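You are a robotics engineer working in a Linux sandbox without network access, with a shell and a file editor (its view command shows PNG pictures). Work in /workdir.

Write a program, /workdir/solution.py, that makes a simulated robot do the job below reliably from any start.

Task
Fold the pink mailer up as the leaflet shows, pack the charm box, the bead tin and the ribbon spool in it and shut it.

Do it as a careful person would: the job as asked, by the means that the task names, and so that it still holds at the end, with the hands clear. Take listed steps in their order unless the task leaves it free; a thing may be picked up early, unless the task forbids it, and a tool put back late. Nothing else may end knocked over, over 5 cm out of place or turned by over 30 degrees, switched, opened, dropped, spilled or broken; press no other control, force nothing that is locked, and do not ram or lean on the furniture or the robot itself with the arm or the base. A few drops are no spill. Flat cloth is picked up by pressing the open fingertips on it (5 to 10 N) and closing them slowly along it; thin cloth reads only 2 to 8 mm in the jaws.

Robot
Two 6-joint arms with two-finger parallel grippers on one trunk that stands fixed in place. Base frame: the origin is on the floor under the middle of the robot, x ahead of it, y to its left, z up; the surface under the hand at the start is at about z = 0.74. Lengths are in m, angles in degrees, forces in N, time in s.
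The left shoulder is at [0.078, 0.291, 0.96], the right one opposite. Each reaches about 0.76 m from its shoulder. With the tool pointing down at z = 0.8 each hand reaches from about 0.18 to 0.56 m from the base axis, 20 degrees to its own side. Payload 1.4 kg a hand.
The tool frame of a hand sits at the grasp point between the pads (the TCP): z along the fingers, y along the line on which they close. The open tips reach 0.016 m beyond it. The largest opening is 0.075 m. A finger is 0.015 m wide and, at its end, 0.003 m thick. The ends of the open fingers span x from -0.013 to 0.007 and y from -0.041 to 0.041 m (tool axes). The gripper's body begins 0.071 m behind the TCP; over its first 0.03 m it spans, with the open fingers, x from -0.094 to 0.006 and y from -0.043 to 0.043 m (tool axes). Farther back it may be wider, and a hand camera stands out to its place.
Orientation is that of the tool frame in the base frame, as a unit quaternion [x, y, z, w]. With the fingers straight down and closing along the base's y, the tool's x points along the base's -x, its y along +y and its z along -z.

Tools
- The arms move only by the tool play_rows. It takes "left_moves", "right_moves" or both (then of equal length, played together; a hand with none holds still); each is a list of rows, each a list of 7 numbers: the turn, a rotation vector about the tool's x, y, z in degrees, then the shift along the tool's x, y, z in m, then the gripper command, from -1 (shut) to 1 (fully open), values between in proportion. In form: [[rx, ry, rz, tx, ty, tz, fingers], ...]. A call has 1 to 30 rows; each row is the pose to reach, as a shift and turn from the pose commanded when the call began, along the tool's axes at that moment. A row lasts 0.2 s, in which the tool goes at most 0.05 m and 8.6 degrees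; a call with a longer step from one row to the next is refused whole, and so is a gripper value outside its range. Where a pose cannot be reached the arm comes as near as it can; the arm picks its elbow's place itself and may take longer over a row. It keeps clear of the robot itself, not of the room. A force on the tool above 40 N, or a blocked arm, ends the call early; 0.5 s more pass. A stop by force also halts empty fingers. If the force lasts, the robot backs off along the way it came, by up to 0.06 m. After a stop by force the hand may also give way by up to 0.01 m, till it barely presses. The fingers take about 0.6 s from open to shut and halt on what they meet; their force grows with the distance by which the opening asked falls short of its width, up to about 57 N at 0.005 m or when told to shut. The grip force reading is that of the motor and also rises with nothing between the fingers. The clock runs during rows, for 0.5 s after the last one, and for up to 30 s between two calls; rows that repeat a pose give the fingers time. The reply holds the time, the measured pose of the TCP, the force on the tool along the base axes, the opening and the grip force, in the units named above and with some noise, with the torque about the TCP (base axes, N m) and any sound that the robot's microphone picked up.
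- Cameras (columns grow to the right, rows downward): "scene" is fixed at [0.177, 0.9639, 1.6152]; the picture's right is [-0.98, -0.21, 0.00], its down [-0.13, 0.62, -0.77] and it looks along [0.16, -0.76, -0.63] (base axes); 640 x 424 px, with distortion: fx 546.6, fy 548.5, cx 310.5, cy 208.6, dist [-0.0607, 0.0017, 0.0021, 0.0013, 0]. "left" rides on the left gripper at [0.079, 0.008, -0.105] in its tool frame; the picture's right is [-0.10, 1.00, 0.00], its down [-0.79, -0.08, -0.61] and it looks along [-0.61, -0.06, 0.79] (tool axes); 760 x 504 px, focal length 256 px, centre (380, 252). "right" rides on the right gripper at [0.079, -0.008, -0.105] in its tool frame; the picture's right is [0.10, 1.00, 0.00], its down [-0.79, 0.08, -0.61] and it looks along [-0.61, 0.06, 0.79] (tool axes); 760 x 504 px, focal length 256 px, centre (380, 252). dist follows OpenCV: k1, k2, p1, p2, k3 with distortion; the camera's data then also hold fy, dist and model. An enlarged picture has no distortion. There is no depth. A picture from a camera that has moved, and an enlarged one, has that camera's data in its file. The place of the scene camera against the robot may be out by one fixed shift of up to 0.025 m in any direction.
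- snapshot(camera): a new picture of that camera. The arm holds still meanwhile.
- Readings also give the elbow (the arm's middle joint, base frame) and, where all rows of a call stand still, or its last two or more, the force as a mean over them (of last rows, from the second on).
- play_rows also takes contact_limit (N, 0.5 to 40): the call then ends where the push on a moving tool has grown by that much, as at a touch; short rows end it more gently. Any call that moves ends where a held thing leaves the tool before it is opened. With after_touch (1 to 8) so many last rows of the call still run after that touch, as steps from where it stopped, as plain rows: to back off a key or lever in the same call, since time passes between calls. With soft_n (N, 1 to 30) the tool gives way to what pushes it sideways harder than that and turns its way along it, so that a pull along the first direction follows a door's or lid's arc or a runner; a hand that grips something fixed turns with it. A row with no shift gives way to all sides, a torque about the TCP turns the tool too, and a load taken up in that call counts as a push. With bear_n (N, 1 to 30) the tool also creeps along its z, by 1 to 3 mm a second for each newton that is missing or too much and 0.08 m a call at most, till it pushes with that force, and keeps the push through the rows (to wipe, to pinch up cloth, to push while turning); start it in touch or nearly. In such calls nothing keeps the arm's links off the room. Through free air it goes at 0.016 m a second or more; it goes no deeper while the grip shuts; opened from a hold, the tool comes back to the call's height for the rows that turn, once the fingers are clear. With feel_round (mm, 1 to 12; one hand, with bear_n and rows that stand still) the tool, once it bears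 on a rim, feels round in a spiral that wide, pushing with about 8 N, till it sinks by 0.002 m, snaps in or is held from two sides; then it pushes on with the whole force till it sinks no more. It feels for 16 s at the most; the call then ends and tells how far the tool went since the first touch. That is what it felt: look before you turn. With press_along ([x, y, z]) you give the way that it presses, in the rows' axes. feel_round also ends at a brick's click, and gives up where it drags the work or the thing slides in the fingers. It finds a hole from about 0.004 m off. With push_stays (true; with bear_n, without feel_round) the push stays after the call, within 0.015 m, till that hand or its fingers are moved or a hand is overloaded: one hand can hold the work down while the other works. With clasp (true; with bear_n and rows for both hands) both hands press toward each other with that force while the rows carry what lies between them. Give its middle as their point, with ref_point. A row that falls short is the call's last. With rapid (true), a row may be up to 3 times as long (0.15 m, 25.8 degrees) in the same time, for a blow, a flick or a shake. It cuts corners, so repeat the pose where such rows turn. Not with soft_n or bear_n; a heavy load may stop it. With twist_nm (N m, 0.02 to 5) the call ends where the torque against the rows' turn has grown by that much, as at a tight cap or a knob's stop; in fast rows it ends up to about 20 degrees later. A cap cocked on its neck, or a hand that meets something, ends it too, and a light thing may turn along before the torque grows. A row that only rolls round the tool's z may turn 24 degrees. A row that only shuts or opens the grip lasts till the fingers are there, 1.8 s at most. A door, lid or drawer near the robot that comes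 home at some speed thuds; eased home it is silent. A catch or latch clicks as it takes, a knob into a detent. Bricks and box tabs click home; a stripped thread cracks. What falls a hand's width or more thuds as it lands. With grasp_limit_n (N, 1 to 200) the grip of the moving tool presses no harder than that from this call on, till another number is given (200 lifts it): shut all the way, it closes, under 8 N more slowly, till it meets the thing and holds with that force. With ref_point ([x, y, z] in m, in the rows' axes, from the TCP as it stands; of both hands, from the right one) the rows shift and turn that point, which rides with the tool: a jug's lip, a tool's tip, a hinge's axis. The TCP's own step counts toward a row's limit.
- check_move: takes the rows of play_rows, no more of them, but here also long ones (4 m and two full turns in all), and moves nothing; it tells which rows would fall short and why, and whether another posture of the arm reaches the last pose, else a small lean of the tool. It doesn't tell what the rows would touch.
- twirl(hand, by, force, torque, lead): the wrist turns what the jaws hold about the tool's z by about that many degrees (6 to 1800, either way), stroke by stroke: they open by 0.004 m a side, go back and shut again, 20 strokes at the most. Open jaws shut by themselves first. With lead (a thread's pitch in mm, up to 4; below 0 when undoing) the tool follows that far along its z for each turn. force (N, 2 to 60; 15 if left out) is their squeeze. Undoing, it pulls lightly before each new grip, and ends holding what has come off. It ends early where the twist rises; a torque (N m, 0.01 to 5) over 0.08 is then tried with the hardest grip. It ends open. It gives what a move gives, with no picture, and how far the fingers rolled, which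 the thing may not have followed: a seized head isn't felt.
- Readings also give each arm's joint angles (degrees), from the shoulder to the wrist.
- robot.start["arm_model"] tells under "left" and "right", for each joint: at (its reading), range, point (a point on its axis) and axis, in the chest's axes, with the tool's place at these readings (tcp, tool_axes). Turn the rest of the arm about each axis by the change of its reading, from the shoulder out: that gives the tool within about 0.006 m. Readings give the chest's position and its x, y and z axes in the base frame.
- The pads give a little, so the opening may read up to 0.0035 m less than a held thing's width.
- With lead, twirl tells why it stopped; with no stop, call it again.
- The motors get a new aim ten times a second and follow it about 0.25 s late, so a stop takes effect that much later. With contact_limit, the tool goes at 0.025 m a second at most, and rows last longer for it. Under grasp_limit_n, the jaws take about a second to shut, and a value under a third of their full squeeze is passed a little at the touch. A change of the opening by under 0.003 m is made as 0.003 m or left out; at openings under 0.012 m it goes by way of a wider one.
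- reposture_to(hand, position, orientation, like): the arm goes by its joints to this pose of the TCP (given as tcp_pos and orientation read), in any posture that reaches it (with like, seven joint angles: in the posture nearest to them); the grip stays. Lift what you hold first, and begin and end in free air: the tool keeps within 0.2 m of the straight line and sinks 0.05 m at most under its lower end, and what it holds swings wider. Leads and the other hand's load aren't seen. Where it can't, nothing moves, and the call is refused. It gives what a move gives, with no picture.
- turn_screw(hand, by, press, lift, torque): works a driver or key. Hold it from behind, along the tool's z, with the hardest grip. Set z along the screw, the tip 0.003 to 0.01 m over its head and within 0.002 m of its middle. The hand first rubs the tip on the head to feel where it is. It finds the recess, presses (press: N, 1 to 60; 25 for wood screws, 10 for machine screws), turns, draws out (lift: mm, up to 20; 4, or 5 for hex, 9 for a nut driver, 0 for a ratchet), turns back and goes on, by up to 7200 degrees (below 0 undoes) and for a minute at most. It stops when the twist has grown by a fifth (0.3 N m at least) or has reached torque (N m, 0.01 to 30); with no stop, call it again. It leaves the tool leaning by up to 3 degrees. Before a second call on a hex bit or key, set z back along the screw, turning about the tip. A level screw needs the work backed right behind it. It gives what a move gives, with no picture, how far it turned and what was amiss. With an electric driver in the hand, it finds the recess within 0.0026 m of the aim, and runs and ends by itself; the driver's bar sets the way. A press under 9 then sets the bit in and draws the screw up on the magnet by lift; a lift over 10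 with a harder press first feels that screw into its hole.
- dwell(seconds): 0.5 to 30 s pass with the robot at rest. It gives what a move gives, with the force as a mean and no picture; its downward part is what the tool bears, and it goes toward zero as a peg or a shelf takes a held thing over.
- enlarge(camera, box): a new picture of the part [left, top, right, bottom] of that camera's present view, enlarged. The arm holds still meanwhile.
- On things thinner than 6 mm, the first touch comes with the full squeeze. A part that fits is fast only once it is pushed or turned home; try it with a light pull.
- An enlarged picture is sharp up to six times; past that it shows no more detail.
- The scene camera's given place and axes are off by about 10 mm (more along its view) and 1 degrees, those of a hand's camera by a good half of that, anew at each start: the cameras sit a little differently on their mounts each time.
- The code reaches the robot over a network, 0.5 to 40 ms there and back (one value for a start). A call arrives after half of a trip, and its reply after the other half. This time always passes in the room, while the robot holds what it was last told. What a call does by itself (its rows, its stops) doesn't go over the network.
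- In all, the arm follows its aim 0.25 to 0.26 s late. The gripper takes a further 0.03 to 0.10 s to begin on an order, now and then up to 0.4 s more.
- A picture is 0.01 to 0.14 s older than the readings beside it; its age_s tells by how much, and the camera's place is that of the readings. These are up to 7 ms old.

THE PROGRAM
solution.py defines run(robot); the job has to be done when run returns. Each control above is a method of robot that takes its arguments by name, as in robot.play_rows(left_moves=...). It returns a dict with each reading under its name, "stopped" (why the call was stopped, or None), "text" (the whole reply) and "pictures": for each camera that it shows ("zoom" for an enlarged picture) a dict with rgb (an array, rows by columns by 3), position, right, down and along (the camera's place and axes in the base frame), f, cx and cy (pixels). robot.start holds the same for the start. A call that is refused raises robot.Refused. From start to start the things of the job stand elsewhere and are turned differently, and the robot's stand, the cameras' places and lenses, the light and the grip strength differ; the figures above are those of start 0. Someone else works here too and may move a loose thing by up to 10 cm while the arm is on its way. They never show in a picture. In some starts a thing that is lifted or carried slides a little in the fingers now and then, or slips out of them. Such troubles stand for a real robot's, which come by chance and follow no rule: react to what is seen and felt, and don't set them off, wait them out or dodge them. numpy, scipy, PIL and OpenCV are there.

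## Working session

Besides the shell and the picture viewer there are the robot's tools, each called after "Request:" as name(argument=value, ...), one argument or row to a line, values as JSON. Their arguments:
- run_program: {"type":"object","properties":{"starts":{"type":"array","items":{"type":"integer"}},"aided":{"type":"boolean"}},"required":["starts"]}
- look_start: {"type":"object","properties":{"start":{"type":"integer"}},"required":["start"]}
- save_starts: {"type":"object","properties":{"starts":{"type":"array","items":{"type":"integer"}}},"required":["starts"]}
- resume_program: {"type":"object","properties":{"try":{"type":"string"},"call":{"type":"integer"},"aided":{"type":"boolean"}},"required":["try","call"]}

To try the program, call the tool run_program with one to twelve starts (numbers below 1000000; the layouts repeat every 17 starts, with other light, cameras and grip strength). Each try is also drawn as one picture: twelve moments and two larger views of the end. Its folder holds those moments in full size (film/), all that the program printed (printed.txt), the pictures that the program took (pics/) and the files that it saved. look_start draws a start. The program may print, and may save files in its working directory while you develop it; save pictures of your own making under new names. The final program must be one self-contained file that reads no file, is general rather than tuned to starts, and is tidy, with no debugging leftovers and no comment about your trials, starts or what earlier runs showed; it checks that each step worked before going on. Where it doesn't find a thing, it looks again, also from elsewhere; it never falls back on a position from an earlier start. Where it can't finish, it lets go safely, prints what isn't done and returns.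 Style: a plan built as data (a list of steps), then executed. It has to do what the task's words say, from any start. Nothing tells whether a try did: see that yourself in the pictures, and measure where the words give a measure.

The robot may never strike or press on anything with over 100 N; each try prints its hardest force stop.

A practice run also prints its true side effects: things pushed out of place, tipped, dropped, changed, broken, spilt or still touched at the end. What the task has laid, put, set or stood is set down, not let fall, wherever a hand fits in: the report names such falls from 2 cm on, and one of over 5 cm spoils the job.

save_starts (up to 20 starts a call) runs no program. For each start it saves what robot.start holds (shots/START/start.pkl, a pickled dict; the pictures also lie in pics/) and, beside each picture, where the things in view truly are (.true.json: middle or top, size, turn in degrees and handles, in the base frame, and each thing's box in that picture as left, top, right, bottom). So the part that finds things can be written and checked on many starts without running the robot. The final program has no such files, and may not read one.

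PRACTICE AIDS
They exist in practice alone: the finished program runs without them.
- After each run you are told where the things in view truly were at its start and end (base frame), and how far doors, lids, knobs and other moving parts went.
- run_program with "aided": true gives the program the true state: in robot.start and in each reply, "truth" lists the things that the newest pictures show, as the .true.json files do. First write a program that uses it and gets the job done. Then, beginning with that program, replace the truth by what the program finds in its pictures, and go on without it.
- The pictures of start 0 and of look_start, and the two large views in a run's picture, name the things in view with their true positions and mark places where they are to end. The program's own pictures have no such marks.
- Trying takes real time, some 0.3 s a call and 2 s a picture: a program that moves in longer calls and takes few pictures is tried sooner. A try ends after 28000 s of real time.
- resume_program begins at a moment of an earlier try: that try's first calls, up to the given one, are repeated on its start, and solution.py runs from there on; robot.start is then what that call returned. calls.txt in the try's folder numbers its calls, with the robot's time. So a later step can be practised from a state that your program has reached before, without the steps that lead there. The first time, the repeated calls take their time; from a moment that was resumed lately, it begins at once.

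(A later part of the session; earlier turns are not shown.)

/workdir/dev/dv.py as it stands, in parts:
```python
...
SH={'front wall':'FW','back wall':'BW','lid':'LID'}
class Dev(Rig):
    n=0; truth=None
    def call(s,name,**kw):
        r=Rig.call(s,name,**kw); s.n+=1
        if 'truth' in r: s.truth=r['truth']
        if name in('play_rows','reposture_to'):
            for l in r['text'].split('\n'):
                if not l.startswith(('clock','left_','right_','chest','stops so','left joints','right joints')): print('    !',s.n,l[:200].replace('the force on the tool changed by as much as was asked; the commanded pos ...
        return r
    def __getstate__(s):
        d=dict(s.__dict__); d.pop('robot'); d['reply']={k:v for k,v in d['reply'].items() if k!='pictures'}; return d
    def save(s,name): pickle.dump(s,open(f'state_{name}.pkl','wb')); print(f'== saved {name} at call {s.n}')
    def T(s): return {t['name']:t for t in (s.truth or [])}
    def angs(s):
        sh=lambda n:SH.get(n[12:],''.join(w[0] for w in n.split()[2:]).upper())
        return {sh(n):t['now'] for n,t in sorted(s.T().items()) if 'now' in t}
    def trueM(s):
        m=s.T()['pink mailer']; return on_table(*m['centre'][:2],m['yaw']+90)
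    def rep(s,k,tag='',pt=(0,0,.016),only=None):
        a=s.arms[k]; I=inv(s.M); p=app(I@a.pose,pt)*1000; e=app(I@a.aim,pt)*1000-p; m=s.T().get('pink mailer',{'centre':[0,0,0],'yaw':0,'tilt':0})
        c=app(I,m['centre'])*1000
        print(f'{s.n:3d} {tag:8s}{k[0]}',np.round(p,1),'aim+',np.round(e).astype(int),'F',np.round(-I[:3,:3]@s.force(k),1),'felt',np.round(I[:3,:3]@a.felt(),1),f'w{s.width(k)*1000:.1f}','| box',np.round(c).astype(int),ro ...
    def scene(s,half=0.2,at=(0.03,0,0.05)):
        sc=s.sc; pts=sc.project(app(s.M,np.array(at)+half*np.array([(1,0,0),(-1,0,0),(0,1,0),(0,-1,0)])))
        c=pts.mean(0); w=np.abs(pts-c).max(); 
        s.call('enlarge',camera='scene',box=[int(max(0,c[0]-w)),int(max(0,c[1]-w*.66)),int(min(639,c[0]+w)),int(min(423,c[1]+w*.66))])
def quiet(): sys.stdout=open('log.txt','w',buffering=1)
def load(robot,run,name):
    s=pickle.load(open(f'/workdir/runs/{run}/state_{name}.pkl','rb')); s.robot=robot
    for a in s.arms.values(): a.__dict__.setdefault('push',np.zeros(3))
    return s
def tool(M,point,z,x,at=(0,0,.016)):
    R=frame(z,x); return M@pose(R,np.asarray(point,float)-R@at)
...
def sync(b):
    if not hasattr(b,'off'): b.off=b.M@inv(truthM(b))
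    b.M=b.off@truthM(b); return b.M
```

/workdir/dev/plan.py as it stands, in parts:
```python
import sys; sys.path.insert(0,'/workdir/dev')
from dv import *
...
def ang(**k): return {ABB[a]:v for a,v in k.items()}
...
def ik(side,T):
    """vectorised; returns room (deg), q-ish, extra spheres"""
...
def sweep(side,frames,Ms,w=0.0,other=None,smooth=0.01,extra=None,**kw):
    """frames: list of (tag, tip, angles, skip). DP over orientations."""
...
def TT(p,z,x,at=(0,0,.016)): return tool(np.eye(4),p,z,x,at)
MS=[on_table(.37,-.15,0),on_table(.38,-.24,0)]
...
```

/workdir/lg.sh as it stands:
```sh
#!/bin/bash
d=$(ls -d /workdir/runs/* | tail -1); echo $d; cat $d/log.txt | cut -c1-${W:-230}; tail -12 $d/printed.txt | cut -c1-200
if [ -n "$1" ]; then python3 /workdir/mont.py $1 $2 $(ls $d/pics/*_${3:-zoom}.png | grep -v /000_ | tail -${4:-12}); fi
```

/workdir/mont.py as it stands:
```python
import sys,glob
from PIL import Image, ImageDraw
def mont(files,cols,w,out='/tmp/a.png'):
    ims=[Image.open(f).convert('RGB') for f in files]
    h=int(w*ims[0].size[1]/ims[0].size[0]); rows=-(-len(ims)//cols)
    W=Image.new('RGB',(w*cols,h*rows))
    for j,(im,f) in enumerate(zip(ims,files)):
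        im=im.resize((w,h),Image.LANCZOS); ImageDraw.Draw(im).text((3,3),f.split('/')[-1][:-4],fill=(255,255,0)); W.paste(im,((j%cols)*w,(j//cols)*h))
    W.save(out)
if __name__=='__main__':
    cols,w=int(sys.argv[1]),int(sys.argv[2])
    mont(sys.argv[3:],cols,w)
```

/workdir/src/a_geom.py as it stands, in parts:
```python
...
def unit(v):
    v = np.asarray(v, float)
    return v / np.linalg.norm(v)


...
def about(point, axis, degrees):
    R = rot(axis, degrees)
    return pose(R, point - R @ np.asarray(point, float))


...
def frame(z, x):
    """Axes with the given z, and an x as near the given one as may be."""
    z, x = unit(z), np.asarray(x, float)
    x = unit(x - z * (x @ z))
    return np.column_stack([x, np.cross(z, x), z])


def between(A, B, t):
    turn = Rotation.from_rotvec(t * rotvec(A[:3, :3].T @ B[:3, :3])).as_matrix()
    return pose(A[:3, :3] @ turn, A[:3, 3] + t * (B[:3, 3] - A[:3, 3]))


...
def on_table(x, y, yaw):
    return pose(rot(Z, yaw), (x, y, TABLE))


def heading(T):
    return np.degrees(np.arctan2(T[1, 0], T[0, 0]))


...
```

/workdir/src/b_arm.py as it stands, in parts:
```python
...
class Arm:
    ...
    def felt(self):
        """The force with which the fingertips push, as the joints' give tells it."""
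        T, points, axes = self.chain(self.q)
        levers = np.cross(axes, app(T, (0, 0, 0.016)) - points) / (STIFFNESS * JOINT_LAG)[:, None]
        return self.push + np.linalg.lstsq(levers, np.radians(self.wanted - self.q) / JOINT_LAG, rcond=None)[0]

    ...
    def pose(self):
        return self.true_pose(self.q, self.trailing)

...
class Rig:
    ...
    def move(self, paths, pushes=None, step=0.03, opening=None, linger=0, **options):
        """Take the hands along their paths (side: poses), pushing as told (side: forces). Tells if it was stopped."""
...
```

View /workdir/start0/pics/000_scene.png

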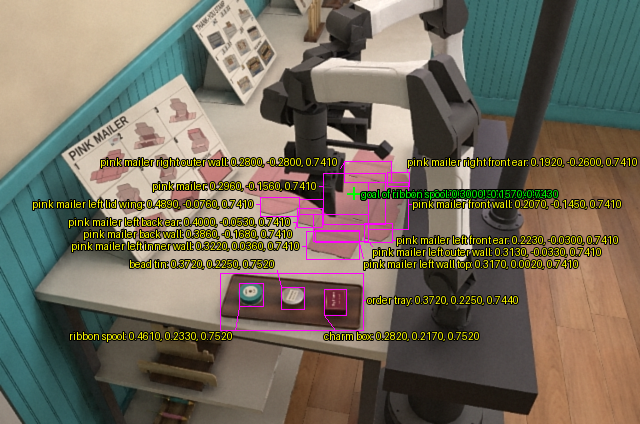

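```bash
cd /workdir; cat shots/3/pics/000_scene.true.json 2>/dev/null | python3 -c "
import json,sys
d=json.load(sys.stdin)
for t in (d if isinstance(d,list) else d.get('things',d)): print(json.dumps(t)[:420])
"; ls shots/3 shots/3/pics; ls runs/022_start3; ls pics | head -30
```

```text
{"name": "pink mailer", "centre": [0.344, -0.135, 0.741], "size": [0.186, 0.118, 0.003], "yaw": -83.0, "tilt": 0, "foot_top_z": [0.74, 0.743], "box": [153, 270, 268, 387]}
{"name": "charm box", "centre": [0.335, 0.172, 0.752], "size": [0.056, 0.044, 0.017], "yaw": -99.0, "tilt": 0, "foot_top_z": [0.744, 0.761], "box": [140, 198, 148, 218]}
{"name": "pink mailer inside", "top": [0.348, -0.134, 0.743], "size": [0.142, 0.091], "yaw": -83.0}
{"name": "bead tin", "centre": [0.422, 0.152, 0.752], "size": [0.048, 0.048, 0.017], "yaw": -113.0, "tilt": 0, "foot_top_z": [0.744, 0.761]}
{"name": "ribbon spool", "centre": [0.51, 0.132, 0.752], "size": [0.05, 0.05, 0.017], "yaw": -88.0, "tilt": 0, "foot_top_z": [0.744, 0.761], "box": [228, 177, 253, 200]}
{"name": "pink mailer front wall", "centre": [0.255, -0.146, 0.741], "moves": "turns", "axis": [-0.12, 0.99, 0.0], "pivot": [0.286, -0.142, 0.741], "now": 0.0, "shut_open": [90.0, 0.0], "box": [120, 302, 201, 407]}
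{"name": "order tray", "centre": [0.422, 0.152, 0.744], "size": [0.12, 0.29, 0.009], "yaw": -103.0, "tilt": 0, "foot_top_z": [0.74, 0.749], "box": [125, 167, 272, 233]}
{"name": "pink mailer left outer wall", "centre": [0.329, -0.01, 0.741], "moves": "turns", "axis": [0.99, 0.12, 0.0], "pivot": [0.333, -0.042, 0.741], "now": -0.0, "shut_open": [90.0, 0.0], "box": [140, 249, 215, 301]}
{"name": "pink mailer left front ear", "centre": [0.242, -0.03, 0.741], "handles": [[0.243, -0.009, 0.741]], "moves": "turns", "axis": [0.99, 0.12, 0.0], "pivot": [0.243, -0.056, 0.741], "now": -0.0, "shut_open": [90.0, 0.0], "box": [117, 282, 153, 319]}
{"name": "pink mailer back wall", "centre": [0.434, -0.123, 0.741], "moves": "turns", "axis": [0.12, -0.99, 0.0], "pivot": [0.403, -0.127, 0.741], "now": -0.0, "shut_open": [90.0, 0.0], "box": [215, 257, 299, 347]}
{"name": "pink mailer left inner wall", "centre": [0.321, 0.058, 0.741], "handles": [[0.318, 0.081, 0.741]], "moves": "turns", "axis": [0.99, 0.12, 0.0], "pivot": [0.325, 0.027, 0.741], "now": 0.0, "shut_open": [90.0, 0.0], "box": [130, 237, 168, 273]}
{"name": "pink mailer right outer wall", "centre": [0.36, -0.259, 0.741], "moves": "turns", "axis": [-0.99, -0.12, 0.0], "pivot": [0.356, -0.227, 0.741], "now": -0.0, "shut_open": [90.0, 0.0], "box": [201, 348, 288, 422]}
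{"name": "pink mailer right front ear", "centre": [0.27, -0.261, 0.741], "handles": [[0.277, -0.281, 0.741]], "moves": "turns", "axis": [-0.99, -0.12, 0.0], "pivot": [0.265, -0.235, 0.741], "now": -0.0, "shut_open": [90.0, 0.0], "box": [164, 385, 214, 431]}
{"name": "pink mailer left wall top", "centre": [0.325, 0.024, 0.741], "moves": "turns", "axis": [0.99, 0.12, 0.0], "pivot": [0.325, 0.021, 0.741], "now": 0.0, "shut_open": [90.0, 0.0], "box": [141, 260, 169, 276]}
{"name": "pink mailer left back ear", "centre": [0.419, -0.008, 0.741], "handles": [[0.412, 0.012, 0.741]], "moves": "turns", "axis": [0.99, 0.12, 0.0], "pivot": [0.424, -0.034, 0.741], "now": 0.0, "shut_open": [90.0, 0.0], "box": [205, 242, 245, 271]}
{"name": "pink mailer right back ear", "centre": [0.447, -0.239, 0.741], "handles": [[0.446, -0.26, 0.741]], "moves": "turns", "axis": [-0.99, -0.12, 0.0], "pivot": [0.446, -0.213, 0.741], "now": 0.0, "shut_open": [90.0, 0.0], "box": [268, 329, 308, 372]}
shots/3:
pics
start.pkl

shots/3/pics:
000_left.json
000_left.png
000_left.true.json
000_right.json
000_right.png
000_right.true.json
000_scene.json
000_scene.png
000_scene.true.json
calls.txt
film
film.png
log.txt
printed.txt
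solution.py
```

```bash
cd /workdir; cat > solution.py <<'E'
import sys; sys.path.insert(0,'/workdir/dev')
from dv import *
def run(robot):
    quiet(); b=load(robot,'007_start3','cal'); b.call('dwell',seconds=0.5); M=sync(b)
    pts={'left':(0,0.2,0.003),'right':(0,-0.2,0.003)}
    def P(k,M,h=0):
        p=app(M,pts[k])+h*Z; r=unit(np.r_[p[:2]-b.arms[k].points[0,:2],0])
        return tool(np.eye(4),p,-Z+0.05*r,-r)
    def drag(G,N,ff):
        M=sync(b)
        b.move({k:[P(k,M,0.1),P(k,M,0.01)] for k in SIDES},opening=0)
        b.move({k:P(k,M) for k in SIDES},{k:-N*Z for k in SIDES},linger=1)
        for k in SIDES: b.rep(k,'pressed')
        ts=np.linspace(0,1,9)[1:]
        D={k:unit(P(k,G)[:3,3]-P(k,M)[:3,3]) for k in SIDES}
        b.move({k:[P(k,between(M,G,t)) for t in ts] for k in SIDES},{k:-N*Z+ff*N*D[k] for k in SIDES},step=0.015,linger=2)
        for k in SIDES: b.rep(k,'dragged')
        b.move({k:P(k,G,0) for k in SIDES}); b.move({k:P(k,G,0.03) for k in SIDES})
        M2=sync(b); print('from',M[:2,3].round(3),round(heading(M),1),'to',G[:2,3].round(3),round(heading(G),1),'got',M2[:2,3].round(3),round(heading(M2),1))
    drag(on_table(.38,-.17,-10),5,0.4)
    drag(on_table(.38,-.17,15),5,0.4)
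    drag(on_table(.38,-.17,0),5,0.4)
    drag(on_table(.38,-.17,0),5,0.4)
    b.move(PARKED); b.save('canon')
E
```

```text
(no output)
```

Request:
resume_program(
  try="007_start3",
  call=67,
  aided=true,
)

```text
start 3: the program ran to its end; ended at 109 s after 43 calls; force stops 0; side effects: none; picture: runs/023_start3/film.png
truly, at the start (base frame, m): pink mailer middle [0.344, -0.135, 0.741], turned -83.0 degrees; charm box middle [0.335, 0.172, 0.752], turned -99.0 degrees; pink mailer inside top [0.348, -0.134, 0.743], turned -83.0 degrees; bead tin middle [0.422, 0.152, 0.752], turned -113.0 degrees; ribbon spool middle [0.51, 0.132, 0.752], turned -88.0 degrees; pink mailer front wall middle [0.255, -0.146, 0.741], turned to 0.0 degrees (shut 90.0, open 0.0); order tray middle [0.422, 0.152, 0.744], turned -103.0 degrees; pink mailer left outer wall middle [0.329, -0.01, 0.741], turned to -0.0 degrees (shut 90.0, open 0.0); pink mailer left front ear middle [0.242, -0.03, 0.741], turned to -0.0 degrees (shut 90.0, open 0.0); pink mailer back wall middle [0.434, -0.123, 0.741], turned to -0.0 degrees (shut 90.0, open 0.0); pink mailer left inner wall middle [0.321, 0.058, 0.741], turned to 0.0 degrees (shut 90.0, open 0.0); pink mailer right outer wall middle [0.36, -0.259, 0.741], turned to -0.0 degrees (shut 90.0, open 0.0); pink mailer right front ear middle [0.27, -0.261, 0.741], turned to -0.0 degrees (shut 90.0, open 0.0); pink mailer left wall top middle [0.325, 0.024, 0.741], turned to 0.0 degrees (shut 90.0, open 0.0); pink mailer left back ear middle [0.419, -0.008, 0.741], turned to 0.0 degrees (shut 90.0, open 0.0); pink mailer right back ear middle [0.447, -0.239, 0.741], turned to 0.0 degrees (shut 90.0, open 0.0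)
truly, at the end (base frame, m): pink mailer middle [0.385, -0.164, 0.742], turned -88.0 degrees; charm box middle [0.335, 0.172, 0.752], turned -99.0 degrees; pink mailer inside top [0.389, -0.164, 0.743], turned -88.0 degrees; bead tin middle [0.422, 0.152, 0.752], turned -113.0 degrees; ribbon spool middle [0.51, 0.132, 0.752], turned -88.0 degrees; pink mailer right inner wall middle [0.392, -0.358, 0.742], turned to 0.0 degrees (shut 90.0, open 0.0); pink mailer right front ear middle [0.3, -0.284, 0.742], turned to 0.0 degrees (shut 90.0, open 0.0); pink mailer right wall top middle [0.391, -0.324, 0.742], turned to -0.0 degrees (shut 90.0, open 0.0); pink mailer right outer wall middle [0.39, -0.289, 0.742], turned to 0.0 degrees (shut 90.0, open 0.0); pink mailer right back ear middle [0.478, -0.277, 0.742], turned to 0.0 degrees (shut 90.0, open 0.0); pink mailer front wall middle [0.295, -0.168, 0.742], turned to 0.0 degrees (shut 90.0, open 0.0); order tray middle [0.422, 0.152, 0.744], turned -103.0 degrees; heart block middle [0.51, -0.585, 0.756], turned -82.0 degrees; pink mailer back wall middle [0.475, -0.161, 0.742], turned to -0.0 degrees (shut 90.0, open 0.0); pink mailer right lid wing middle [0.569, -0.263, 0.742], turned to 0.0 degrees (shut 90.0, open 0.0); pink mailer left inner wall middle [0.378, 0.03, 0.742], turned to 0.0 degrees (shut 90.0, open 0.0)
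truly, parts that move: pink mailer front wall turns from 90 (shut) to 0 (open) degrees: 0 at the start, 0 to 0 on the way, 0 at the end; pink mailer left outer wall turns from 90 (shut) to 0 (open) degrees: -0 at the start, -0 to -0 on the way, 0 at the end; pink mailer left front ear turns from 90 (shut) to 0 (open) degrees: -0 at the start, -0 to -0 on the way, 0 at the end; pink mailer back wall turns from 90 (shut) to 0 (open) degrees: -0 at the start, -0 to -0 on the way, -0 at the end; pink mailer left inner wall turns from 90 (shut) to 0 (open) degrees: 0 at the start, 0 to 0.1 on the way, 0 at the end; pink mailer right outer wall turns from 90 (shut) to 0 (open) degrees: -0 at the start, -0 to -0 on the way, 0 at the end; pink mailer right front ear turns from 90 (shut) to 0 (open) degrees: -0 at the start, -0 to -0 on the way, 0 at the end; pink mailer left wall top turns from 90 (shut) to 0 (open) degrees: 0 at the start, -0.1 to 0 on the way, -0 at the end
```

```bash
cd /workdir; ./lg.sh
```

```text
/workdir/runs/023_start3
 72 pressed l [ -1.8 202.5   1.3] aim+ [ 2 -2  2] F [ 1.3  0.2 -8.2] felt [ 0.2  0.1 -3.8] w0.0 | box [5 4 2] 0 0 
 72 pressed r [  -4.4 -199.3    2.5] aim+ [ 4 -1  0] F [ 0.4 -0.4 -8.2] felt [ 0.2 -0.3 -4. ] w0.0 | box [5 4 2] 0 0 
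 74 dragged l [ 89.4 157.7   1.1] aim+ [ 4 -1  2] F [ 2.5 -2.5 -3.6] felt [ 2.3 -1.1 -4.8] w0.0 | box [ 28 -23   2] -11 0 
 74 dragged r [ -21.4 -227.1    3.2] aim+ [1 0 0] F [-1.6 -0.6 -4. ] felt [-1.1 -1.3 -5. ] w0.0 | box [ 28 -23   2] -11 0 
from [ 0.339 -0.139] 6.6 to [ 0.38 -0.17] -10.0 got [ 0.365 -0.164] -4.4
 82 pressed l [ -3.5 203.4   0.8] aim+ [ 3 -3  2] F [-1.2 -0.2 -8.9] felt [ 0.2 -0.  -3.5] w0.0 | box [5 5 2] 0 0 
 82 pressed r [  -3.5 -202.9    2.7] aim+ [3 3 0] F [ 0.9  0.9 -9. ] felt [ 0.1  0.4 -3.9] w0.0 | box [5 5 2] 0 0 
 84 dragged l [-53.  184.5   1.4] aim+ [ 2 -1  2] F [-2.4  0.  -4.2] felt [-1.6 -0.3 -4.2] w0.0 | box [14  3  2] 13 0 
 84 dragged r [  76.2 -195.4    3. ] aim+ [6 2 0] F [ 2.7  0.4 -4.9] felt [ 2.6  0.2 -5. ] w0.0 | box [14  3  2] 13 0 
from [ 0.365 -0.164] -4.4 to [ 0.38 -0.17] 15.0 got [ 0.374 -0.167] 8.6
 92 pressed l [ -3.5 200.8   1.2] aim+ [ 3 -1  2] F [-0.2  0.1 -7.6] felt [ 0.5  0.1 -3.9] w0.0 | box [6 4 2] 0 0 
 92 pressed r [  -3.7 -200.2    2.9] aim+ [3 0 0] F [ 0.8  0.1 -6.6] felt [ 0.4  0.2 -5. ] w0.0 | box [6 4 2] 0 0 
 94 dragged l [ 31.1 196.1   1.3] aim+ [ 4 -2  2] F [ 2.7 -1.2 -3.4] felt [ 2.3 -0.6 -4.3] w0.0 | box [12  2  2] -6 0 
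 94 dragged r [ -23.2 -201.     3.3] aim+ [-1 -1  0] F [-3.2  0.3 -4.8] felt [-2.  -0.1 -5.4] w0.0 | box [12  2  2] -6 0 
from [ 0.374 -0.167] 8.6 to [ 0.38 -0.17] 0.0 got [ 0.38  -0.169] 2.4
102 pressed l [ -1.8 202.2   1. ] aim+ [ 2 -2  2] F [ 0.5 -1.1 -7.7] felt [ 0.2 -0.  -4.2] w0.0 | box [5 5 2] 1 0 
102 pressed r [  -4.7 -199.3    2.9] aim+ [ 5 -1  0] F [-0.6  1.4 -7.8] felt [ 0.2 -0.2 -3.9] w0.0 | box [5 5 2] 1 0 
104 dragged l [  2.7 201.    1.3] aim+ [ 6 -3  2] F [ 2.7 -1.4 -3.7] felt [ 2.4 -0.7 -4.1] w0.0 | box [5 4 2] 0 0 
104 dragged r [  -9.5 -200.6    3.3] aim+ [ 1 -1  0] F [-2.9 -0.1 -4. ] felt [-1.8 -0.3 -5.4] w0.0 | box [5 4 2] 0 0 
from [ 0.38  -0.169] 2.4 to [ 0.38 -0.17] 0.0 got [ 0.379 -0.17 ] 1.5
== saved canon at call 110
```

```bash
cd /workdir; cat > /tmp/p1.py <<'E'
import sys; sys.path.insert(0,'/workdir/dev')
from plan import *
import time; t=time.time()
As=[ang(BW=a,LID=l) for a,l in((135,8),(120,8),(100,8))]
for p in [(-.025,.03,.003),(-.025,.06,.003),(-.035,.075,.003),(-.01,.075,.003)]:
    print(p); sweep('left',[('hold',p,As[::-1],('floor',))],MS,extra=lambda tag,G:100*(1+G[:,2,2])**2)
print(time.time()-t)
E
python3 /tmp/p1.py
```

```text
(-0.025, 0.03, 0.003)
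hold     z[ 0.63 -0.4  -0.67] x[ 0.51  0.86 -0.04] room [49 45] q [63 80 -3 28 59] LLW:-2@158 plate:-1@201 TF:-0@200 LID:0@102 table:9@24 FW:11@32
(-0.025, 0.06, 0.003)
hold     z[ 0.49 -0.56 -0.67] x[0.83 0.55 0.14] room [26 29] q [ 54 104 -24  13  89] LLW:-0@102 LID:3@102 table:6@24 FW:6@32 TF:8@200 plate:9@201 LFE:15@47 LOW:15@37
(-0.035, 0.075, 0.003)
hold     z[ 0.63 -0.4  -0.67] x[ 0.34  0.91 -0.23] room [50 48] q [ 55  95 -11  27  45] plate:3@201 LLW:4@102 LID:5@108 TF:5@108 LOW:8@22 table:10@22 FW:11@24 LFE:12@28
(-0.01, 0.075, 0.003)
hold     z[ 0.49 -0.56 -0.67] x[0.87 0.37 0.32] room [ 9 12] q [ 54 108 -29  11 106] LLW:-2@102 table:-1@121 LFE:0@112 FW:3@52 LOW:4@52 plate:9@200 LID:11@102
2.946110725402832
```

```bash
cd /workdir; cat runs/021_start3/solution.py; cut -c1-200 runs/021_start3/log.txt | head -40
```

```text
import sys; sys.path.insert(0,'/workdir/dev')
from dv import *
def run(robot):
    quiet(); b=load(robot,'019_start3','held'); M=sync(b)
    w=0.04; at=(0,-w/2,0.016); R=b.M[:3,:3]
    b.go('right',tool(M,(-0.085,-0.155,0.04),(0,0,-1),(-1,0,0),at))
    N=5
    F=lambda v,h,t:tool(b.M,(-0.084,v,h),(0,sin(t),-cos(t)),(-1,0,0),at)
    t=3
    b.go('right',F(-0.149,0.008,t),linger=1)
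    b.go('right',[F(-0.148,0,t),F(-0.148,0,t)],[0*Z,-2*Z],step=0.005); b.rep('right','down',at)
    b.go('right',F(-0.143,0,t),R@(0,2.5,-2),step=0.005); b.rep('right','slid',at)
    r=-0.09-app(inv(b.M)@b.arms['right'].pose,at)[1]
    A=lambda a,r=r,t=t,dz=0:F(-0.09-r*cos(a),r*sin(a)+dz,t)
    b.go('right',A(0),R@(0,N,-2),step=0.005); b.rep('right','at edge',at)
    for a in (5,10,15,20,25,30,35,40,45,50):
        P=1.6*min(a/20,1)
        b.go('right',A(a),R@(0,N*cos(a)+P*sin(a),P*cos(a)-N*sin(a)),step=0.01); b.rep('right',f'a{a}',at)
        if b.angs()['RFE']<a/4 and a>5: break
    b.go('right',A(a,0.075)); b.rep('right','off',at)
    b.call('dwell',seconds=3); b.rep('right','3s',at)
    b.save('ear')
    if b.angs()['RFE']<10: return
    b.go('right',[F(-0.17,0.02,10),F(-0.16,0.003,30)],opening=0); at=(0,-0.003,0.016)
    B=lambda a,r=0.04,t=30:F(-0.09-r*cos(a)-0.003*sin(a),max(0.003,r*sin(a)-0.003*cos(a)),t)
    b.go('right',B(5)); b.rep('right','under',at); last=5
    for a in (50,70,90,110,130):
        b.go('right',[B(x) for x in np.arange(last,a+1,5)],R@(0,2*sin(a),2*cos(a)),step=0.01,linger=1); b.rep('right',f'a{a}',at)
        b.go('right',[B(x) for x in np.arange(a,a-46,-5)],step=0.01); b.rep('right','back',at); last=a-45
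    b.call('dwell',seconds=20); b.rep('right','20s',at)
 82 down    r [ -86.1 -148.9   -0.3] aim+ [2 1 0] F [ 0.8  0.6 -5. ] felt [ 0.   0.  -0.9] w39.8 | box [5 4 1] 1 0 
 84 slid    r [ -86.3 -146.6   -0.2] aim+ [2 4 0] F [ 0.9  3.7 -5.6] felt [-0.1  3.1 -3.1] w39.5 | box [5 4 1] 1 0 
 86 at edge r [ -86.2 -142.7   -0.5] aim+ [ 2 -4  0] F [-0.5  2.8 -5.8] felt [ 0.   4.2 -2.3] w40.3 | box [5 4 1] 1 0 
 88 a5      r [ -87.3 -142.1    3. ] aim+ [ 3 -4  2] F [-0.1  2.9  0.8] felt [0.1 4.1 0.5] w40.3 | box [5 4 1] 1 0 RFE=3
 90 a10     r [ -87.1 -142.4    8.7] aim+ [ 3 -3  1] F [-0.7  3.3  0.8] felt [ 0.1  4.2 -1. ] w40.3 | box [5 4 1] 1 0 RFE=9
 92 a15     r [ -87.1 -141.1   14.8] aim+ [ 3 -4  0] F [ 1.   5.2 -0.3] felt [ 0.2  4.2 -1.3] w40.6 | box [5 4 1] 1 0 RFE=16
 94 a20     r [ -86.9 -139.9   18.8] aim+ [ 3 -3  1] F [0.4 4.  0. ] felt [-0.   4.3 -1.2] w40.3 | box [5 4 1] 1 0 RFE=20
 96 a25     r [ -87.  -137.9   23.3] aim+ [ 3 -3  1] F [-0.4  4.1  0. ] felt [ 0.1  4.3 -1.8] w40.3 | box [5 4 1] 1 0 RFE=25
 98 a30     r [ -87.2 -136.    27.3] aim+ [ 3 -3  1] F [ 1.6  3.8 -1.3] felt [ 0.   4.3 -2.1] w40.3 | box [5 4 1] 1 0 RFE=30
100 a35     r [ -86.8 -132.9   32.1] aim+ [ 3 -4  0] F [ 0.5  4.1 -1.7] felt [ 0.1  4.  -1.8] w40.3 | box [5 4 1] 1 0 RFE=36
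102 a40     r [ -87.1 -129.8   35.8] aim+ [ 3 -4  1] F [ 0.4  4.8 -1.3] felt [ 0.1  3.8 -1.9] w40.3 | box [5 4 1] 1 0 RFE=41
104 a45     r [ -86.9 -126.8   39.3] aim+ [ 3 -3  1] F [-0.9  4.3 -0.6] felt [ 0.1  3.7 -2.8] w40.3 | box [5 4 1] 1 0 RFE=46
106 a50     r [ -86.7 -122.5   43.4] aim+ [ 3 -4  0] F [ 0.2  2.  -1.1] felt [ 0.1  3.4 -3.5] w40.3 | box [5 4 1] 1 0 RFE=52
108 off     r [ -85.3 -136.7   57.6] aim+ [ 1 -1  0] F [ 0.1 -0.   0.2] felt [-0.  -0.2  0.6] w40.0 | box [5 4 1] 1 0 RFE=22
109 3s      r [ -84.9 -137.6   57.6] aim+ [ 1 -1  0] F [-0.  -0.3  0.6] felt [-0.   0.   0.2] w40.0 | box [5 4 1] 1 0 RFE=22
== saved ear at call 109
113 under   r [ -83.1 -145.3    0.1] aim+ [-1 15  3] F [ 1.3  4.8 -1.7] felt [ 0.   5.2 -4.7] w0.0 | box [5 4 1] 1 0 RFE=11
115 a50     r [ -85.1 -115.7   30.7] aim+ [ 1 -2 -2] F [-1.   1.1 -0.5] felt [-0.3  1.5 -0.1] w0.0 | box [6 6 1] 0 0 RFE=59
117 back    r [ -82.  -133.1    1.6] aim+ [-2  3  1] F [ 0.6  0.3 -0.9] felt [-0.2  1.1 -0.7] w0.0 | box [6 6 1] 0 0 RFE=30
119 a70     r [ -85.4 -102.6   37.4] aim+ [ 1 -4 -1] F [-0.8  1.5  1.6] felt [-0.2  1.2 -0.3] w0.0 | box [6 6 1] 0 0 RFE=76
121 back    r [ -83.3 -128.5   13. ] aim+ [-1  1  1] F [-0.  -1.  -0.5] felt [0.1 0.3 0.2] w0.0 | box [6 6 1] 0 0 RFE=40
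123 a90     r [-86.7 -90.8  40. ] aim+ [ 3 -2  0] F [-0.3  1.5  0.3] felt [-0.1  1.6 -0.6] w0.0 | box [6 6 1] 0 0 RFE=93
125 back    r [ -83.5 -120.4   25.2] aim+ [-1  0  1] F [ 1.3 -1.2 -0.9] felt [-0.1 -0.1  0.7] w0.0 | box [6 6 1] 0 0 RFE=54
127 a110    r [-85.6 -77.4  37.9] aim+ [ 2 -2  1] F [-0.4  1.6 -0.4] felt [-0.2  1.3 -0.6] w0.0 | box [6 6 1] 0 0 RFE=112
129 back    r [ -84.5 -109.3   33.4] aim+ [0 0 2] F [ 0.6 -0.5 -0.2] felt [-0.1  0.1  0.3] w0.0 | box [6 6 1] 0 0 RFE=68
131 a130    r [-85.1 -67.7  31.9] aim+ [1 1 1] F [ 0.4  0.7 -0.3] felt [-0.2  1.5 -0.7] w0.0 | box [6 6 1] 0 0 RFE=128
133 back    r [-84.  -96.4  38.6] aim+ [0 0 1] F [ 1.2  0.  -0.9] felt [-0.  -0.4  1.3] w0.0 | box [6 6 1] 0 0 RFE=86
134 20s     r [-83.3 -97.1  38.4] aim+ [-1  1  1] F [ 0.7 -0.3 -0.2] felt [-0.2  0.2  0.4] w0.0 | box [6 6 1] 0 0 RFE=85
```

```bash
cd /workdir; cat > /tmp/p1.py <<'E'
import sys; sys.path.insert(0,'/workdir/dev')
from plan import *
n=np.array([.945,-.328,0]); s=np.cross(Z,n)
for M in [on_table(.36,-.17,0),on_table(.36,-.17,-15),on_table(.37,-.24,-15),on_table(.37,-.14,-20)]:
  print(M[:2,3],heading(M))
  for name,x,at in (('straight',-n,(.007,0,.016)),('flat,body out',s,(0,0,.016)),('flat,body in',-s,(0,0,.016))):
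    print(name,[ (t,int(ik('right',(M@TT((.2185,-.1085,0),-Z*cos(t)-n*sin(t),x,at))[None])[0][0])) for t in(-10,-5,0,5,10,15)])
E
python3 /tmp/p1.py
```

```text
[ 0.36 -0.17] 0.0
straight [(-10, 1), (-5, -30), (0, -30), (5, -30), (10, -30), (15, -30)]
flat,body out [(-10, 10), (-5, 10), (0, 11), (5, 0), (10, -30), (15, -30)]
flat,body in [(-10, 23), (-5, 9), (0, -30), (5, -30), (10, -30), (15, -30)]
[ 0.36 -0.17] -14.999999999999998
straight [(-10, 27), (-5, 15), (0, -3), (5, -30), (10, -30), (15, -30)]
flat,body out [(-10, 0), (-5, 1), (0, 2), (5, 3), (10, 4), (15, 2)]
flat,body in [(-10, 36), (-5, 27), (0, 16), (5, 0), (10, -30), (15, -30)]
[ 0.37 -0.24] -14.999999999999998
straight [(-10, 15), (-5, -5), (0, -30), (5, -30), (10, -30), (15, -30)]
flat,body out [(-10, 9), (-5, 9), (0, 10), (5, 10), (10, -6), (15, -30)]
flat,body in [(-10, 30), (-5, 19), (0, 4), (5, -30), (10, -30), (15, -30)]
[ 0.37 -0.14] -20.0
straight [(-10, 30), (-5, 19), (0, 6), (5, -30), (10, -30), (15, -30)]
flat,body out [(-10, -6), (-5, -5), (0, -4), (5, -3), (10, -2), (15, 0)]
flat,body in [(-10, 35), (-5, 27), (0, 16), (5, 3), (10, -30), (15, -30)]
```

```bash
cd /workdir; cat > /tmp/p1.py <<'E'
import sys; sys.path.insert(0,'/workdir/dev')
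from plan import *
MS=[on_table(.38,-.16,-25),on_table(.39,-.23,-25)]
As=[ang(BW=a,LID=l) for a,l in((100,10),)]
for p in [(-.02,.03,.003),(-.02,.06,.003)]:
    print(p); sweep('left',[('hold',p,As[::-1],('floor',))],MS,extra=lambda tag,G:300*(1+G[:,2,2])**2)
As=[ang(BW=a,LID=l) for a,l in((100,10),(140,10),(160,10),(178,0))]
for p in [(-.03,.15,.003),(-.02,.18,.003)]:
    print(p); sweep('left',[('hold2',p,As,('floor','left inner wall','left wall top','left outer wall'))],MS,extra=lambda tag,G:300*(1+G[:,2,2])**2)
n=np.array([.945,-.328,0]); s=np.cross(Z,n)
for name,x,at in (('straight',-n,(.007,0,.016)),('flat,body out',s,(0,0,.016)),('flat,body in',-s,(0,0,.016))):
    print(name,[[ (t,int(ik('right',(M@TT((.2185,-.1085,0),-Z*cos(t)-n*sin(t),x,at))[None])[0][0])) for t in(0,5,10,15)] for M in MS])
E
python3 /tmp/p1.py
```

```text
(-0.02, 0.03, 0.003)
hold     z[ 0.35 -0.2  -0.91] x[0.5  0.87 0.  ] room [31 27] q [64 62 30  3 84] table:14@24
(-0.02, 0.06, 0.003)
hold     z[ 0.41  0.   -0.91] x[0.46 0.87 0.2 ] room [31 25] q [66 60 34 14 85] table:10@24
(-0.03, 0.15, 0.003)
hold2    z[ 0.1  -0.18 -0.98] x[-0.27 -0.95  0.15] room [35 28] q [ 63  63  46  -9 -89] table:13@24
(-0.02, 0.18, 0.003)
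hold2    z[ 0.21  0.   -0.98] x[-0.85 -0.5  -0.18] room [43 17] q [ 67  52  50   3 -45] 
straight [[(0, 9), (5, -14), (10, -30), (15, -30)], [(0, -30), (5, -30), (10, -30), (15, -30)]]
flat,body out [[(0, -5), (5, -4), (10, -3), (15, -1)], [(0, 2), (5, 3), (10, 4), (15, -30)]]
flat,body in [[(0, 19), (5, 6), (10, -30), (15, -30)], [(0, 5), (5, -30), (10, -30), (15, -30)]]
```

```bash
cd /workdir; cat > /tmp/p1.py <<'E'
import sys; sys.path.insert(0,'/workdir/dev')
from plan import *
n=np.array([.945,-.328,0]); s=np.cross(Z,n)
for MS in ([on_table(.38,-.16,-25),on_table(.39,-.23,-25)],[on_table(.36,-.16,-15),on_table(.36,-.23,-15)],[on_table(.36,-.16,-30),on_table(.36,-.23,-30)]):
 print(MS[0][:2,3],heading(MS[0]))
 for l in (0,15,30):
  print(l,[(name,[int(min(ik('right',(M@TT((.2185,-.1085,0),(-Z*cos(t)-n*sin(t))*cos(l)+s*sin(l),x,at))[None])[0][0] for M in MS)) for t in(0,5,10)]) for name,x,at in (('straight',-n,(.007,0,.016)),('out',s,(0,0,.016)),('in',-s,(0,0,.016)))])
E
python3 /tmp/p1.py
```

```text
[ 0.38 -0.16] -25.000000000000004
0 [('straight', [-30, -30, -30]), ('out', [-5, -4, -3]), ('in', [5, -30, -30])]
15 [('straight', [11, -14, -30]), ('out', [-1, 0, 0]), ('in', [29, 17, 0])]
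30 [('straight', [25, 13, -7]), ('out', [1, 1, 2]), ('in', [43, 34, 23])]
[ 0.36 -0.16] -14.999999999999998
0 [('straight', [-30, -30, -30]), ('out', [1, 2, 3]), ('in', [13, -6, -30])]
15 [('straight', [8, -30, -30]), ('out', [5, 6, 6]), ('in', [30, 18, 1])]
30 [('straight', [19, 3, -30]), ('out', [8, 9, 9]), ('in', [41, 31, 19])]
[ 0.36 -0.16] -29.999999999999996
0 [('straight', [21, 8, -30]), ('out', [-8, -6, -5]), ('in', [32, 22, 9])]
15 [('straight', [37, 27, 14]), ('out', [-3, -2, -1]), ('in', [48, 40, 30])]
30 [('straight', [46, 38, 29]), ('out', [0, 0, 0]), ('in', [48, 46, 43])]
```

```bash
cd /workdir; cat > src/e_hands.py <<'E'
# ---------------------------------------------------------------- what the hands can do to the mailer

TIP = (0, 0, 0.016)


class Bench(Rig):
    """The robot at the mailer, whose pose is self.M. Points, directions and forces are given in the mailer's axes."""

    def hand(self, point, z, x, at=TIP):
        """The tool's pose that has its point `at` on `point`, its z along z and its x about along x."""
        R = frame(z, x)
        return self.M @ pose(R, np.asarray(point, float) - R @ at)

    def vec(self, v):
        return np.asarray(v, float) @ self.M[:3, :3].T

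    def tip(self, side, at=TIP):
        return app(inv(self.M) @ self.arms[side].pose, at)

    def hold(self, side, point, z, x, force):
        T = self.hand(point, z, x)
        self.go(side, [pose(None, 0.08 * Z) @ T, pose(None, 0.008 * Z) @ T], opening=0)
        self.go(side, T, -3 * Z, step=0.01)
        self.go(side, T, -force * Z, linger=1)

    def unhold(self, side, rise=0.08):
        T = self.arms[side].aim
        self.go(side, [T, pose(None, rise * Z) @ T])

    def drag(self, goal):
        """Press on both inner walls and slide the mailer. The fingers slip a third of the way, so they go farther."""
        spots = {side: (0, 0.2 * s, CARD) for side, s in SIGN.items()}

        def on(side, M, height=0.0):
            p = app(M, spots[side]) + height * Z
            out = (p - self.arms[side].points[0]) * (1, 1, 0)
            z = -Z + unit(out) * np.interp(np.linalg.norm(out), (0.42, 0.66), (0, 0.9))
            R = frame(z, -out)
            return pose(R, p - R @ TIP)

        M = self.M
        ends = [between(M, goal, t) for t in np.linspace(0, 1.45, 9)[1:]]
        self.move({side: [on(side, M, 0.1), on(side, M, 0.01)] for side in SIDES}, opening=0)
        self.move({side: on(side, M) for side in SIDES}, {side: -5 * Z for side in SIDES}, linger=1)
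        pushes = {side: [-5 * Z + 2 * unit(on(side, b)[:3, 3] - on(side, a)[:3, 3]) for a, b in zip([M] + ends, ends)] for side in SIDES}
        self.move({side: [on(side, T) for T in ends] for side in SIDES}, pushes, step=0.015, linger=2)
        self.move({side: [on(side, ends[-1]), on(side, ends[-1], 0.1)] for side in SIDES})
E
sed -i 's/^class Dev(Rig):/class Dev(Bench):/; s/r=Rig.call(s,name/r=Bench.call(s,name/' dev/dv.py
cat > solution.py <<'E'
import sys; sys.path.insert(0,'/workdir/dev')
from dv import *
def run(robot):
    quiet(); b=load(robot,'023_start3','canon'); b.call('dwell',seconds=0.5); M=sync(b)
    G=on_table(.375,-.19,-25)
    for _ in range(2):
        b.drag(G); M=sync(b); print(M[:2,3].round(3),round(heading(M),1))
    b.hold('left',(-.015,.04,.003),(.35,-.2,-.91),(.5,.87,0),16); b.rep('left','hold'); b.save('held')
    n=np.array([.945,-.328,0]); s=np.cross(Z,n); t=8;l=30; at=(.007,0,.016)
    z=(-Z*cos(t)-n*sin(t))*cos(l)+s*sin(l)
    yy=frame(z,-s)[:,1]; at=(.007,-.0033*np.sign(yy@n),.016)
    E=np.array([.2162,-.115,0]); H=lambda p:b.hand(p,z,-s,at)
    b.go('right',[H(E+.02*n+.1*Z),H(E+.007*n+.008*Z)],opening=0,linger=1)
    b.go('right',[H(E+.006*n)]*2,[0*Z,-2*Z],step=.005); b.rep('right','down',at)
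    b.go('right',H(E),b.vec(-2.5*n-2*Z),step=.005); b.rep('right','slid',at)
    N=4.5
    b.go('right',H(E),b.vec(-N*n-1.5*Z),step=.005); b.rep('right','edge',at)
    for a in (2,4,7,10,15,20,25,30,40,50,60):
        A=about(np.array([.059,0,.0015]),-Y,a); P=1.5*min(a/16,1)
        b.go('right',H(app(A,E)),b.vec(A[:3,:3]@(-N*n+P*Z)),step=.01); b.rep('right',f'a{a}',at)
        if a>=7 and b.angs()['BW']<a/5: break
    b.scene()
E
```

```text
(no output)
```

Request:
resume_program(
  try="023_start3",
  call=110,
  aided=true,
)

```text
start 3: the program ran to its end; ended at 146 s after 44 calls; force stops 0; side effects: order box is still touched; picture: runs/024_start3/film.png
truly, at the start (base frame, m): pink mailer middle [0.344, -0.135, 0.741], turned -83.0 degrees; charm box middle [0.335, 0.172, 0.752], turned -99.0 degrees; pink mailer inside top [0.348, -0.134, 0.743], turned -83.0 degrees; bead tin middle [0.422, 0.152, 0.752], turned -113.0 degrees; ribbon spool middle [0.51, 0.132, 0.752], turned -88.0 degrees; pink mailer front wall middle [0.255, -0.146, 0.741], turned to 0.0 degrees (shut 90.0, open 0.0); order tray middle [0.422, 0.152, 0.744], turned -103.0 degrees; pink mailer left outer wall middle [0.329, -0.01, 0.741], turned to -0.0 degrees (shut 90.0, open 0.0); pink mailer left front ear middle [0.242, -0.03, 0.741], turned to -0.0 degrees (shut 90.0, open 0.0); pink mailer back wall middle [0.434, -0.123, 0.741], turned to -0.0 degrees (shut 90.0, open 0.0); pink mailer left inner wall middle [0.321, 0.058, 0.741], turned to 0.0 degrees (shut 90.0, open 0.0); pink mailer right outer wall middle [0.36, -0.259, 0.741], turned to -0.0 degrees (shut 90.0, open 0.0); pink mailer right front ear middle [0.27, -0.261, 0.741], turned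 to -0.0 degrees (shut 90.0, open 0.0); pink mailer left wall top middle [0.325, 0.024, 0.741], turned to 0.0 degrees (shut 90.0, open 0.0); pink mailer left back ear middle [0.419, -0.008, 0.741], turned to 0.0 degrees (shut 90.0, open 0.0); pink mailer right back ear middle [0.447, -0.239, 0.741], turned to 0.0 degrees (shut 90.0, open 0.0)
truly, at the end (base frame, m): pink mailer middle [0.38, -0.188, 0.741], turned -114.0 degrees; charm box middle [0.335, 0.172, 0.752], turned -99.0 degrees; pink mailer inside top [0.384, -0.189, 0.743], turned -114.0 degrees; bead tin middle [0.422, 0.152, 0.752], turned -113.0 degrees; ribbon spool middle [0.51, 0.132, 0.752], turned -88.0 degrees; pink mailer right lid wing middle [0.501, -0.357, 0.742], turned to 0.3 degrees (shut 90.0, open 0.0); pink mailer front wall middle [0.298, -0.151, 0.742], turned to 0.1 degrees (shut 90.0, open 0.0); pink mailer left outer wall middle [0.431, -0.074, 0.742], turned to 0.0 degrees (shut 90.0, open 0.0); pink mailer left front ear middle [0.346, -0.045, 0.742], turned to 0.0 degrees (shut 90.0, open 0.0); pink mailer right back ear middle [0.414, -0.33, 0.742], turned to 0.0 degrees (shut 90.0, open 0.0); pink mailer left wall top middle [0.445, -0.042, 0.742], turned to -0.0 degrees (shut 90.0, open 0.0); pink mailer back wall middle [0.463, -0.225, 0.742], turned to 0.2 degrees (shut 90.0, open 0.0); pink mailer lid middle [0.544, -0.261, 0.742], turned to -0.3 degrees (shut 90.0, open 0.0); pink mailer left back ear middle [0.509, -0.118, 0.742], turned to 0.0 degrees (shut 90.0, open 0.0); pink mailer left inner wall middle [0.459, -0.01, 0.742], turned to 0.1 degrees (shut 90.0, open 0.0); pink mailer tuck flap middle [0.622, -0.296, 0.742], turned to 0.6 degrees (shut 90.0, open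 0.0)
truly, parts that move: pink mailer front wall turns from 90 (shut) to 0 (open) degrees: 0 at the start, 0 to 0.1 on the way, 0.1 at the end; pink mailer left outer wall turns from 90 (shut) to 0 (open) degrees: -0 at the start, -0.1 to -0 on the way, 0 at the end; pink mailer left front ear turns from 90 (shut) to 0 (open) degrees: -0 at the start, -0 to -0 on the way, 0 at the end; pink mailer back wall turns from 90 (shut) to 0 (open) degrees: -0 at the start, -0 to 8.3 on the way, 0.2 at the end; pink mailer left inner wall turns from 90 (shut) to 0 (open) degrees: 0 at the start, 0 to 0.1 on the way, 0.1 at the end; pink mailer right outer wall turns from 90 (shut) to 0 (open) degrees: -0 at the start, -0 to -0 on the way, 0 at the end; pink mailer right front ear turns from 90 (shut) to 0 (open) degrees: -0 at the start, -0 to -0 on the way, 0 at the end; pink mailer left wall top turns from 90 (shut) to 0 (open) degrees: 0 at the start, -0.1 to 0 on the way, -0 at the end
```

```bash
cd /workdir; ./lg.sh 1 640
```

```text
/workdir/runs/024_start3
[ 0.374 -0.193] -24.8
[ 0.374 -0.193] -24.7
133 hold    l [-25.9  42.8  -3.6] aim+ [11 -3  7] F [  2.8  -0.3 -18.2] felt [  1.7  -0.1 -16.4] w0.0 | box [3 7 1] 1 0 
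== saved held at call 133
137 down    r [ 222.5 -118.9    0.8] aim+ [-1  2 -1] F [ 2.1  0.6 -6.7] felt [ 0.3  0.4 -3. ] w0.0 | box [3 7 1] 1 0 
139 slid    r [ 217.5 -117.8    0.9] aim+ [-1  3 -1] F [-3.6  0.7 -2.9] felt [-2.2  1.5 -4. ] w0.0 | box [3 7 1] 1 0 
141 edge    r [ 213.6 -116.9    0.6] aim+ [ 2  2 -1] F [-3.1  2.2 -2.5] felt [-3.9  1.8 -3. ] w0.0 | box [3 7 1] 1 0 
143 a2      r [ 213.9 -116.5    1.9] aim+ [2 1 4] F [-6.1  2.3  0.9] felt [-4.3  1.5 -0.5] w0.0 | box [3 7 1] 1 0 
145 a4      r [ 213.7 -116.5    8.6] aim+ [2 1 2] F [-4.1  1.4  0.7] felt [-4.4  1.5 -0.5] w0.0 | box [3 7 1] 1 0 BW=2
147 a7      r [ 212.9 -116.4   16.6] aim+ [2 1 3] F [-4.4  2.9  0.8] felt [-4.1  1.5 -0.5] w0.0 | box [3 7 1] 1 0 BW=3 LID=2 RLW=2
149 a10     r [ 211.6 -116.2   26.2] aim+ [2 1 1] F [-4.2  1.8  1.3] felt [-4.1  1.6 -0.6] w0.0 | box [3 7 1] 1 0 BW=6 LID=4 RLW=4
151 a15     r [ 208.4 -116.2   38.5] aim+ [3 1 2] F [-3.1  0.8  0.7] felt [-4.3  1.5 -0.2] w0.0 | box [3 7 1] 1 0 BW=8 LID=7 RLW=6
153 a20     r [ 170.6 -108.9   49.4] aim+ [37 -6  4] F [ 0.9 -0.1  0. ] felt [-0.1  0.   1.1] w0.0 | box [3 7 1] 1 0 
```

```bash
cd /workdir; cat > solution.py <<'E'
import sys; sys.path.insert(0,'/workdir/dev')
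from dv import *
def run(robot):
    quiet(); b=load(robot,'024_start3','held'); b.call('dwell',seconds=0.5); M=sync(b)
    w=0.07; at=(0,-w/2,0.016); E=np.array([0.03,-0.2223,0]); n=-Y
    b.go('right',b.hand(E+.02*n+.1*Z,-Z,-X,at),opening=w)
    def trial(t,press,N=2.2):
        H=lambda p,t=t:b.hand(p,-Z*cos(t)-n*sin(t),-X,at)
        b.go('right',[H(E+.01*n+.03*Z),H(E+.007*n+.006*Z)],linger=1)
        b.go('right',[H(E+.006*n)]*2,[0*Z,-2*Z],step=.01); z0=b.tip('right',at)
        b.go('right',H(E),b.vec(-3.5*n-2*Z),step=.01); z1=b.tip('right',at)
        b.go('right',H(E),b.vec(-N*n-press*Z),linger=1); z2=b.tip('right',at)
        b.go('right',H(E),b.vec(-N*n-1*Z),linger=1)
        s=f't{t} press{press} N{N} tip {np.round(z0[1:]*1000,1)} {np.round(z1[1:]*1000,1)} {np.round(z2[1:]*1000,1)}: '
        for a in (3,6,9,12,15,18):
            A=about(np.array([0,-.0933,.0015]),-X,a); P=0.7*min(a/16,1)
            b.go('right',H(app(A,E)),b.vec(-N*n+P*Z),step=.01); g=b.angs()
            o,wt,i=g['ROW'],g['RWT'],g['RIW']; h=63*sin(o)+7*sin(o+wt)+59*sin(o+wt+i); p=b.tip('right',at)[2]*1000
            s+=f' {p:.0f}({p-h:+.1f})'
            if p-h>8: break
        print(s,'felt',np.round(b.arms['right'].felt()@b.M[:3,:3],1),round(o),round(wt),round(i))
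        b.go('right',H(app(A,E)+.02*n)); print('     rest',{k:v for k,v in b.angs().items() if abs(v)>.7})
        if max(abs(v) for v in b.angs().values())>.7:
            P_=lambda h:b.hand((0.03,-.205,h),-Z,-X,at)
            b.go('right',[H(E+.02*n+.07*Z),P_(.07),P_(.003)]); b.go('right',P_(.003),-5*Z,linger=3); b.go('right',P_(.05))
    for t,press in ((4,2),(4,15),(8,2),(8,15),(14,2),(14,15)): trial(t,press)
E
```

```text
(no output)
```

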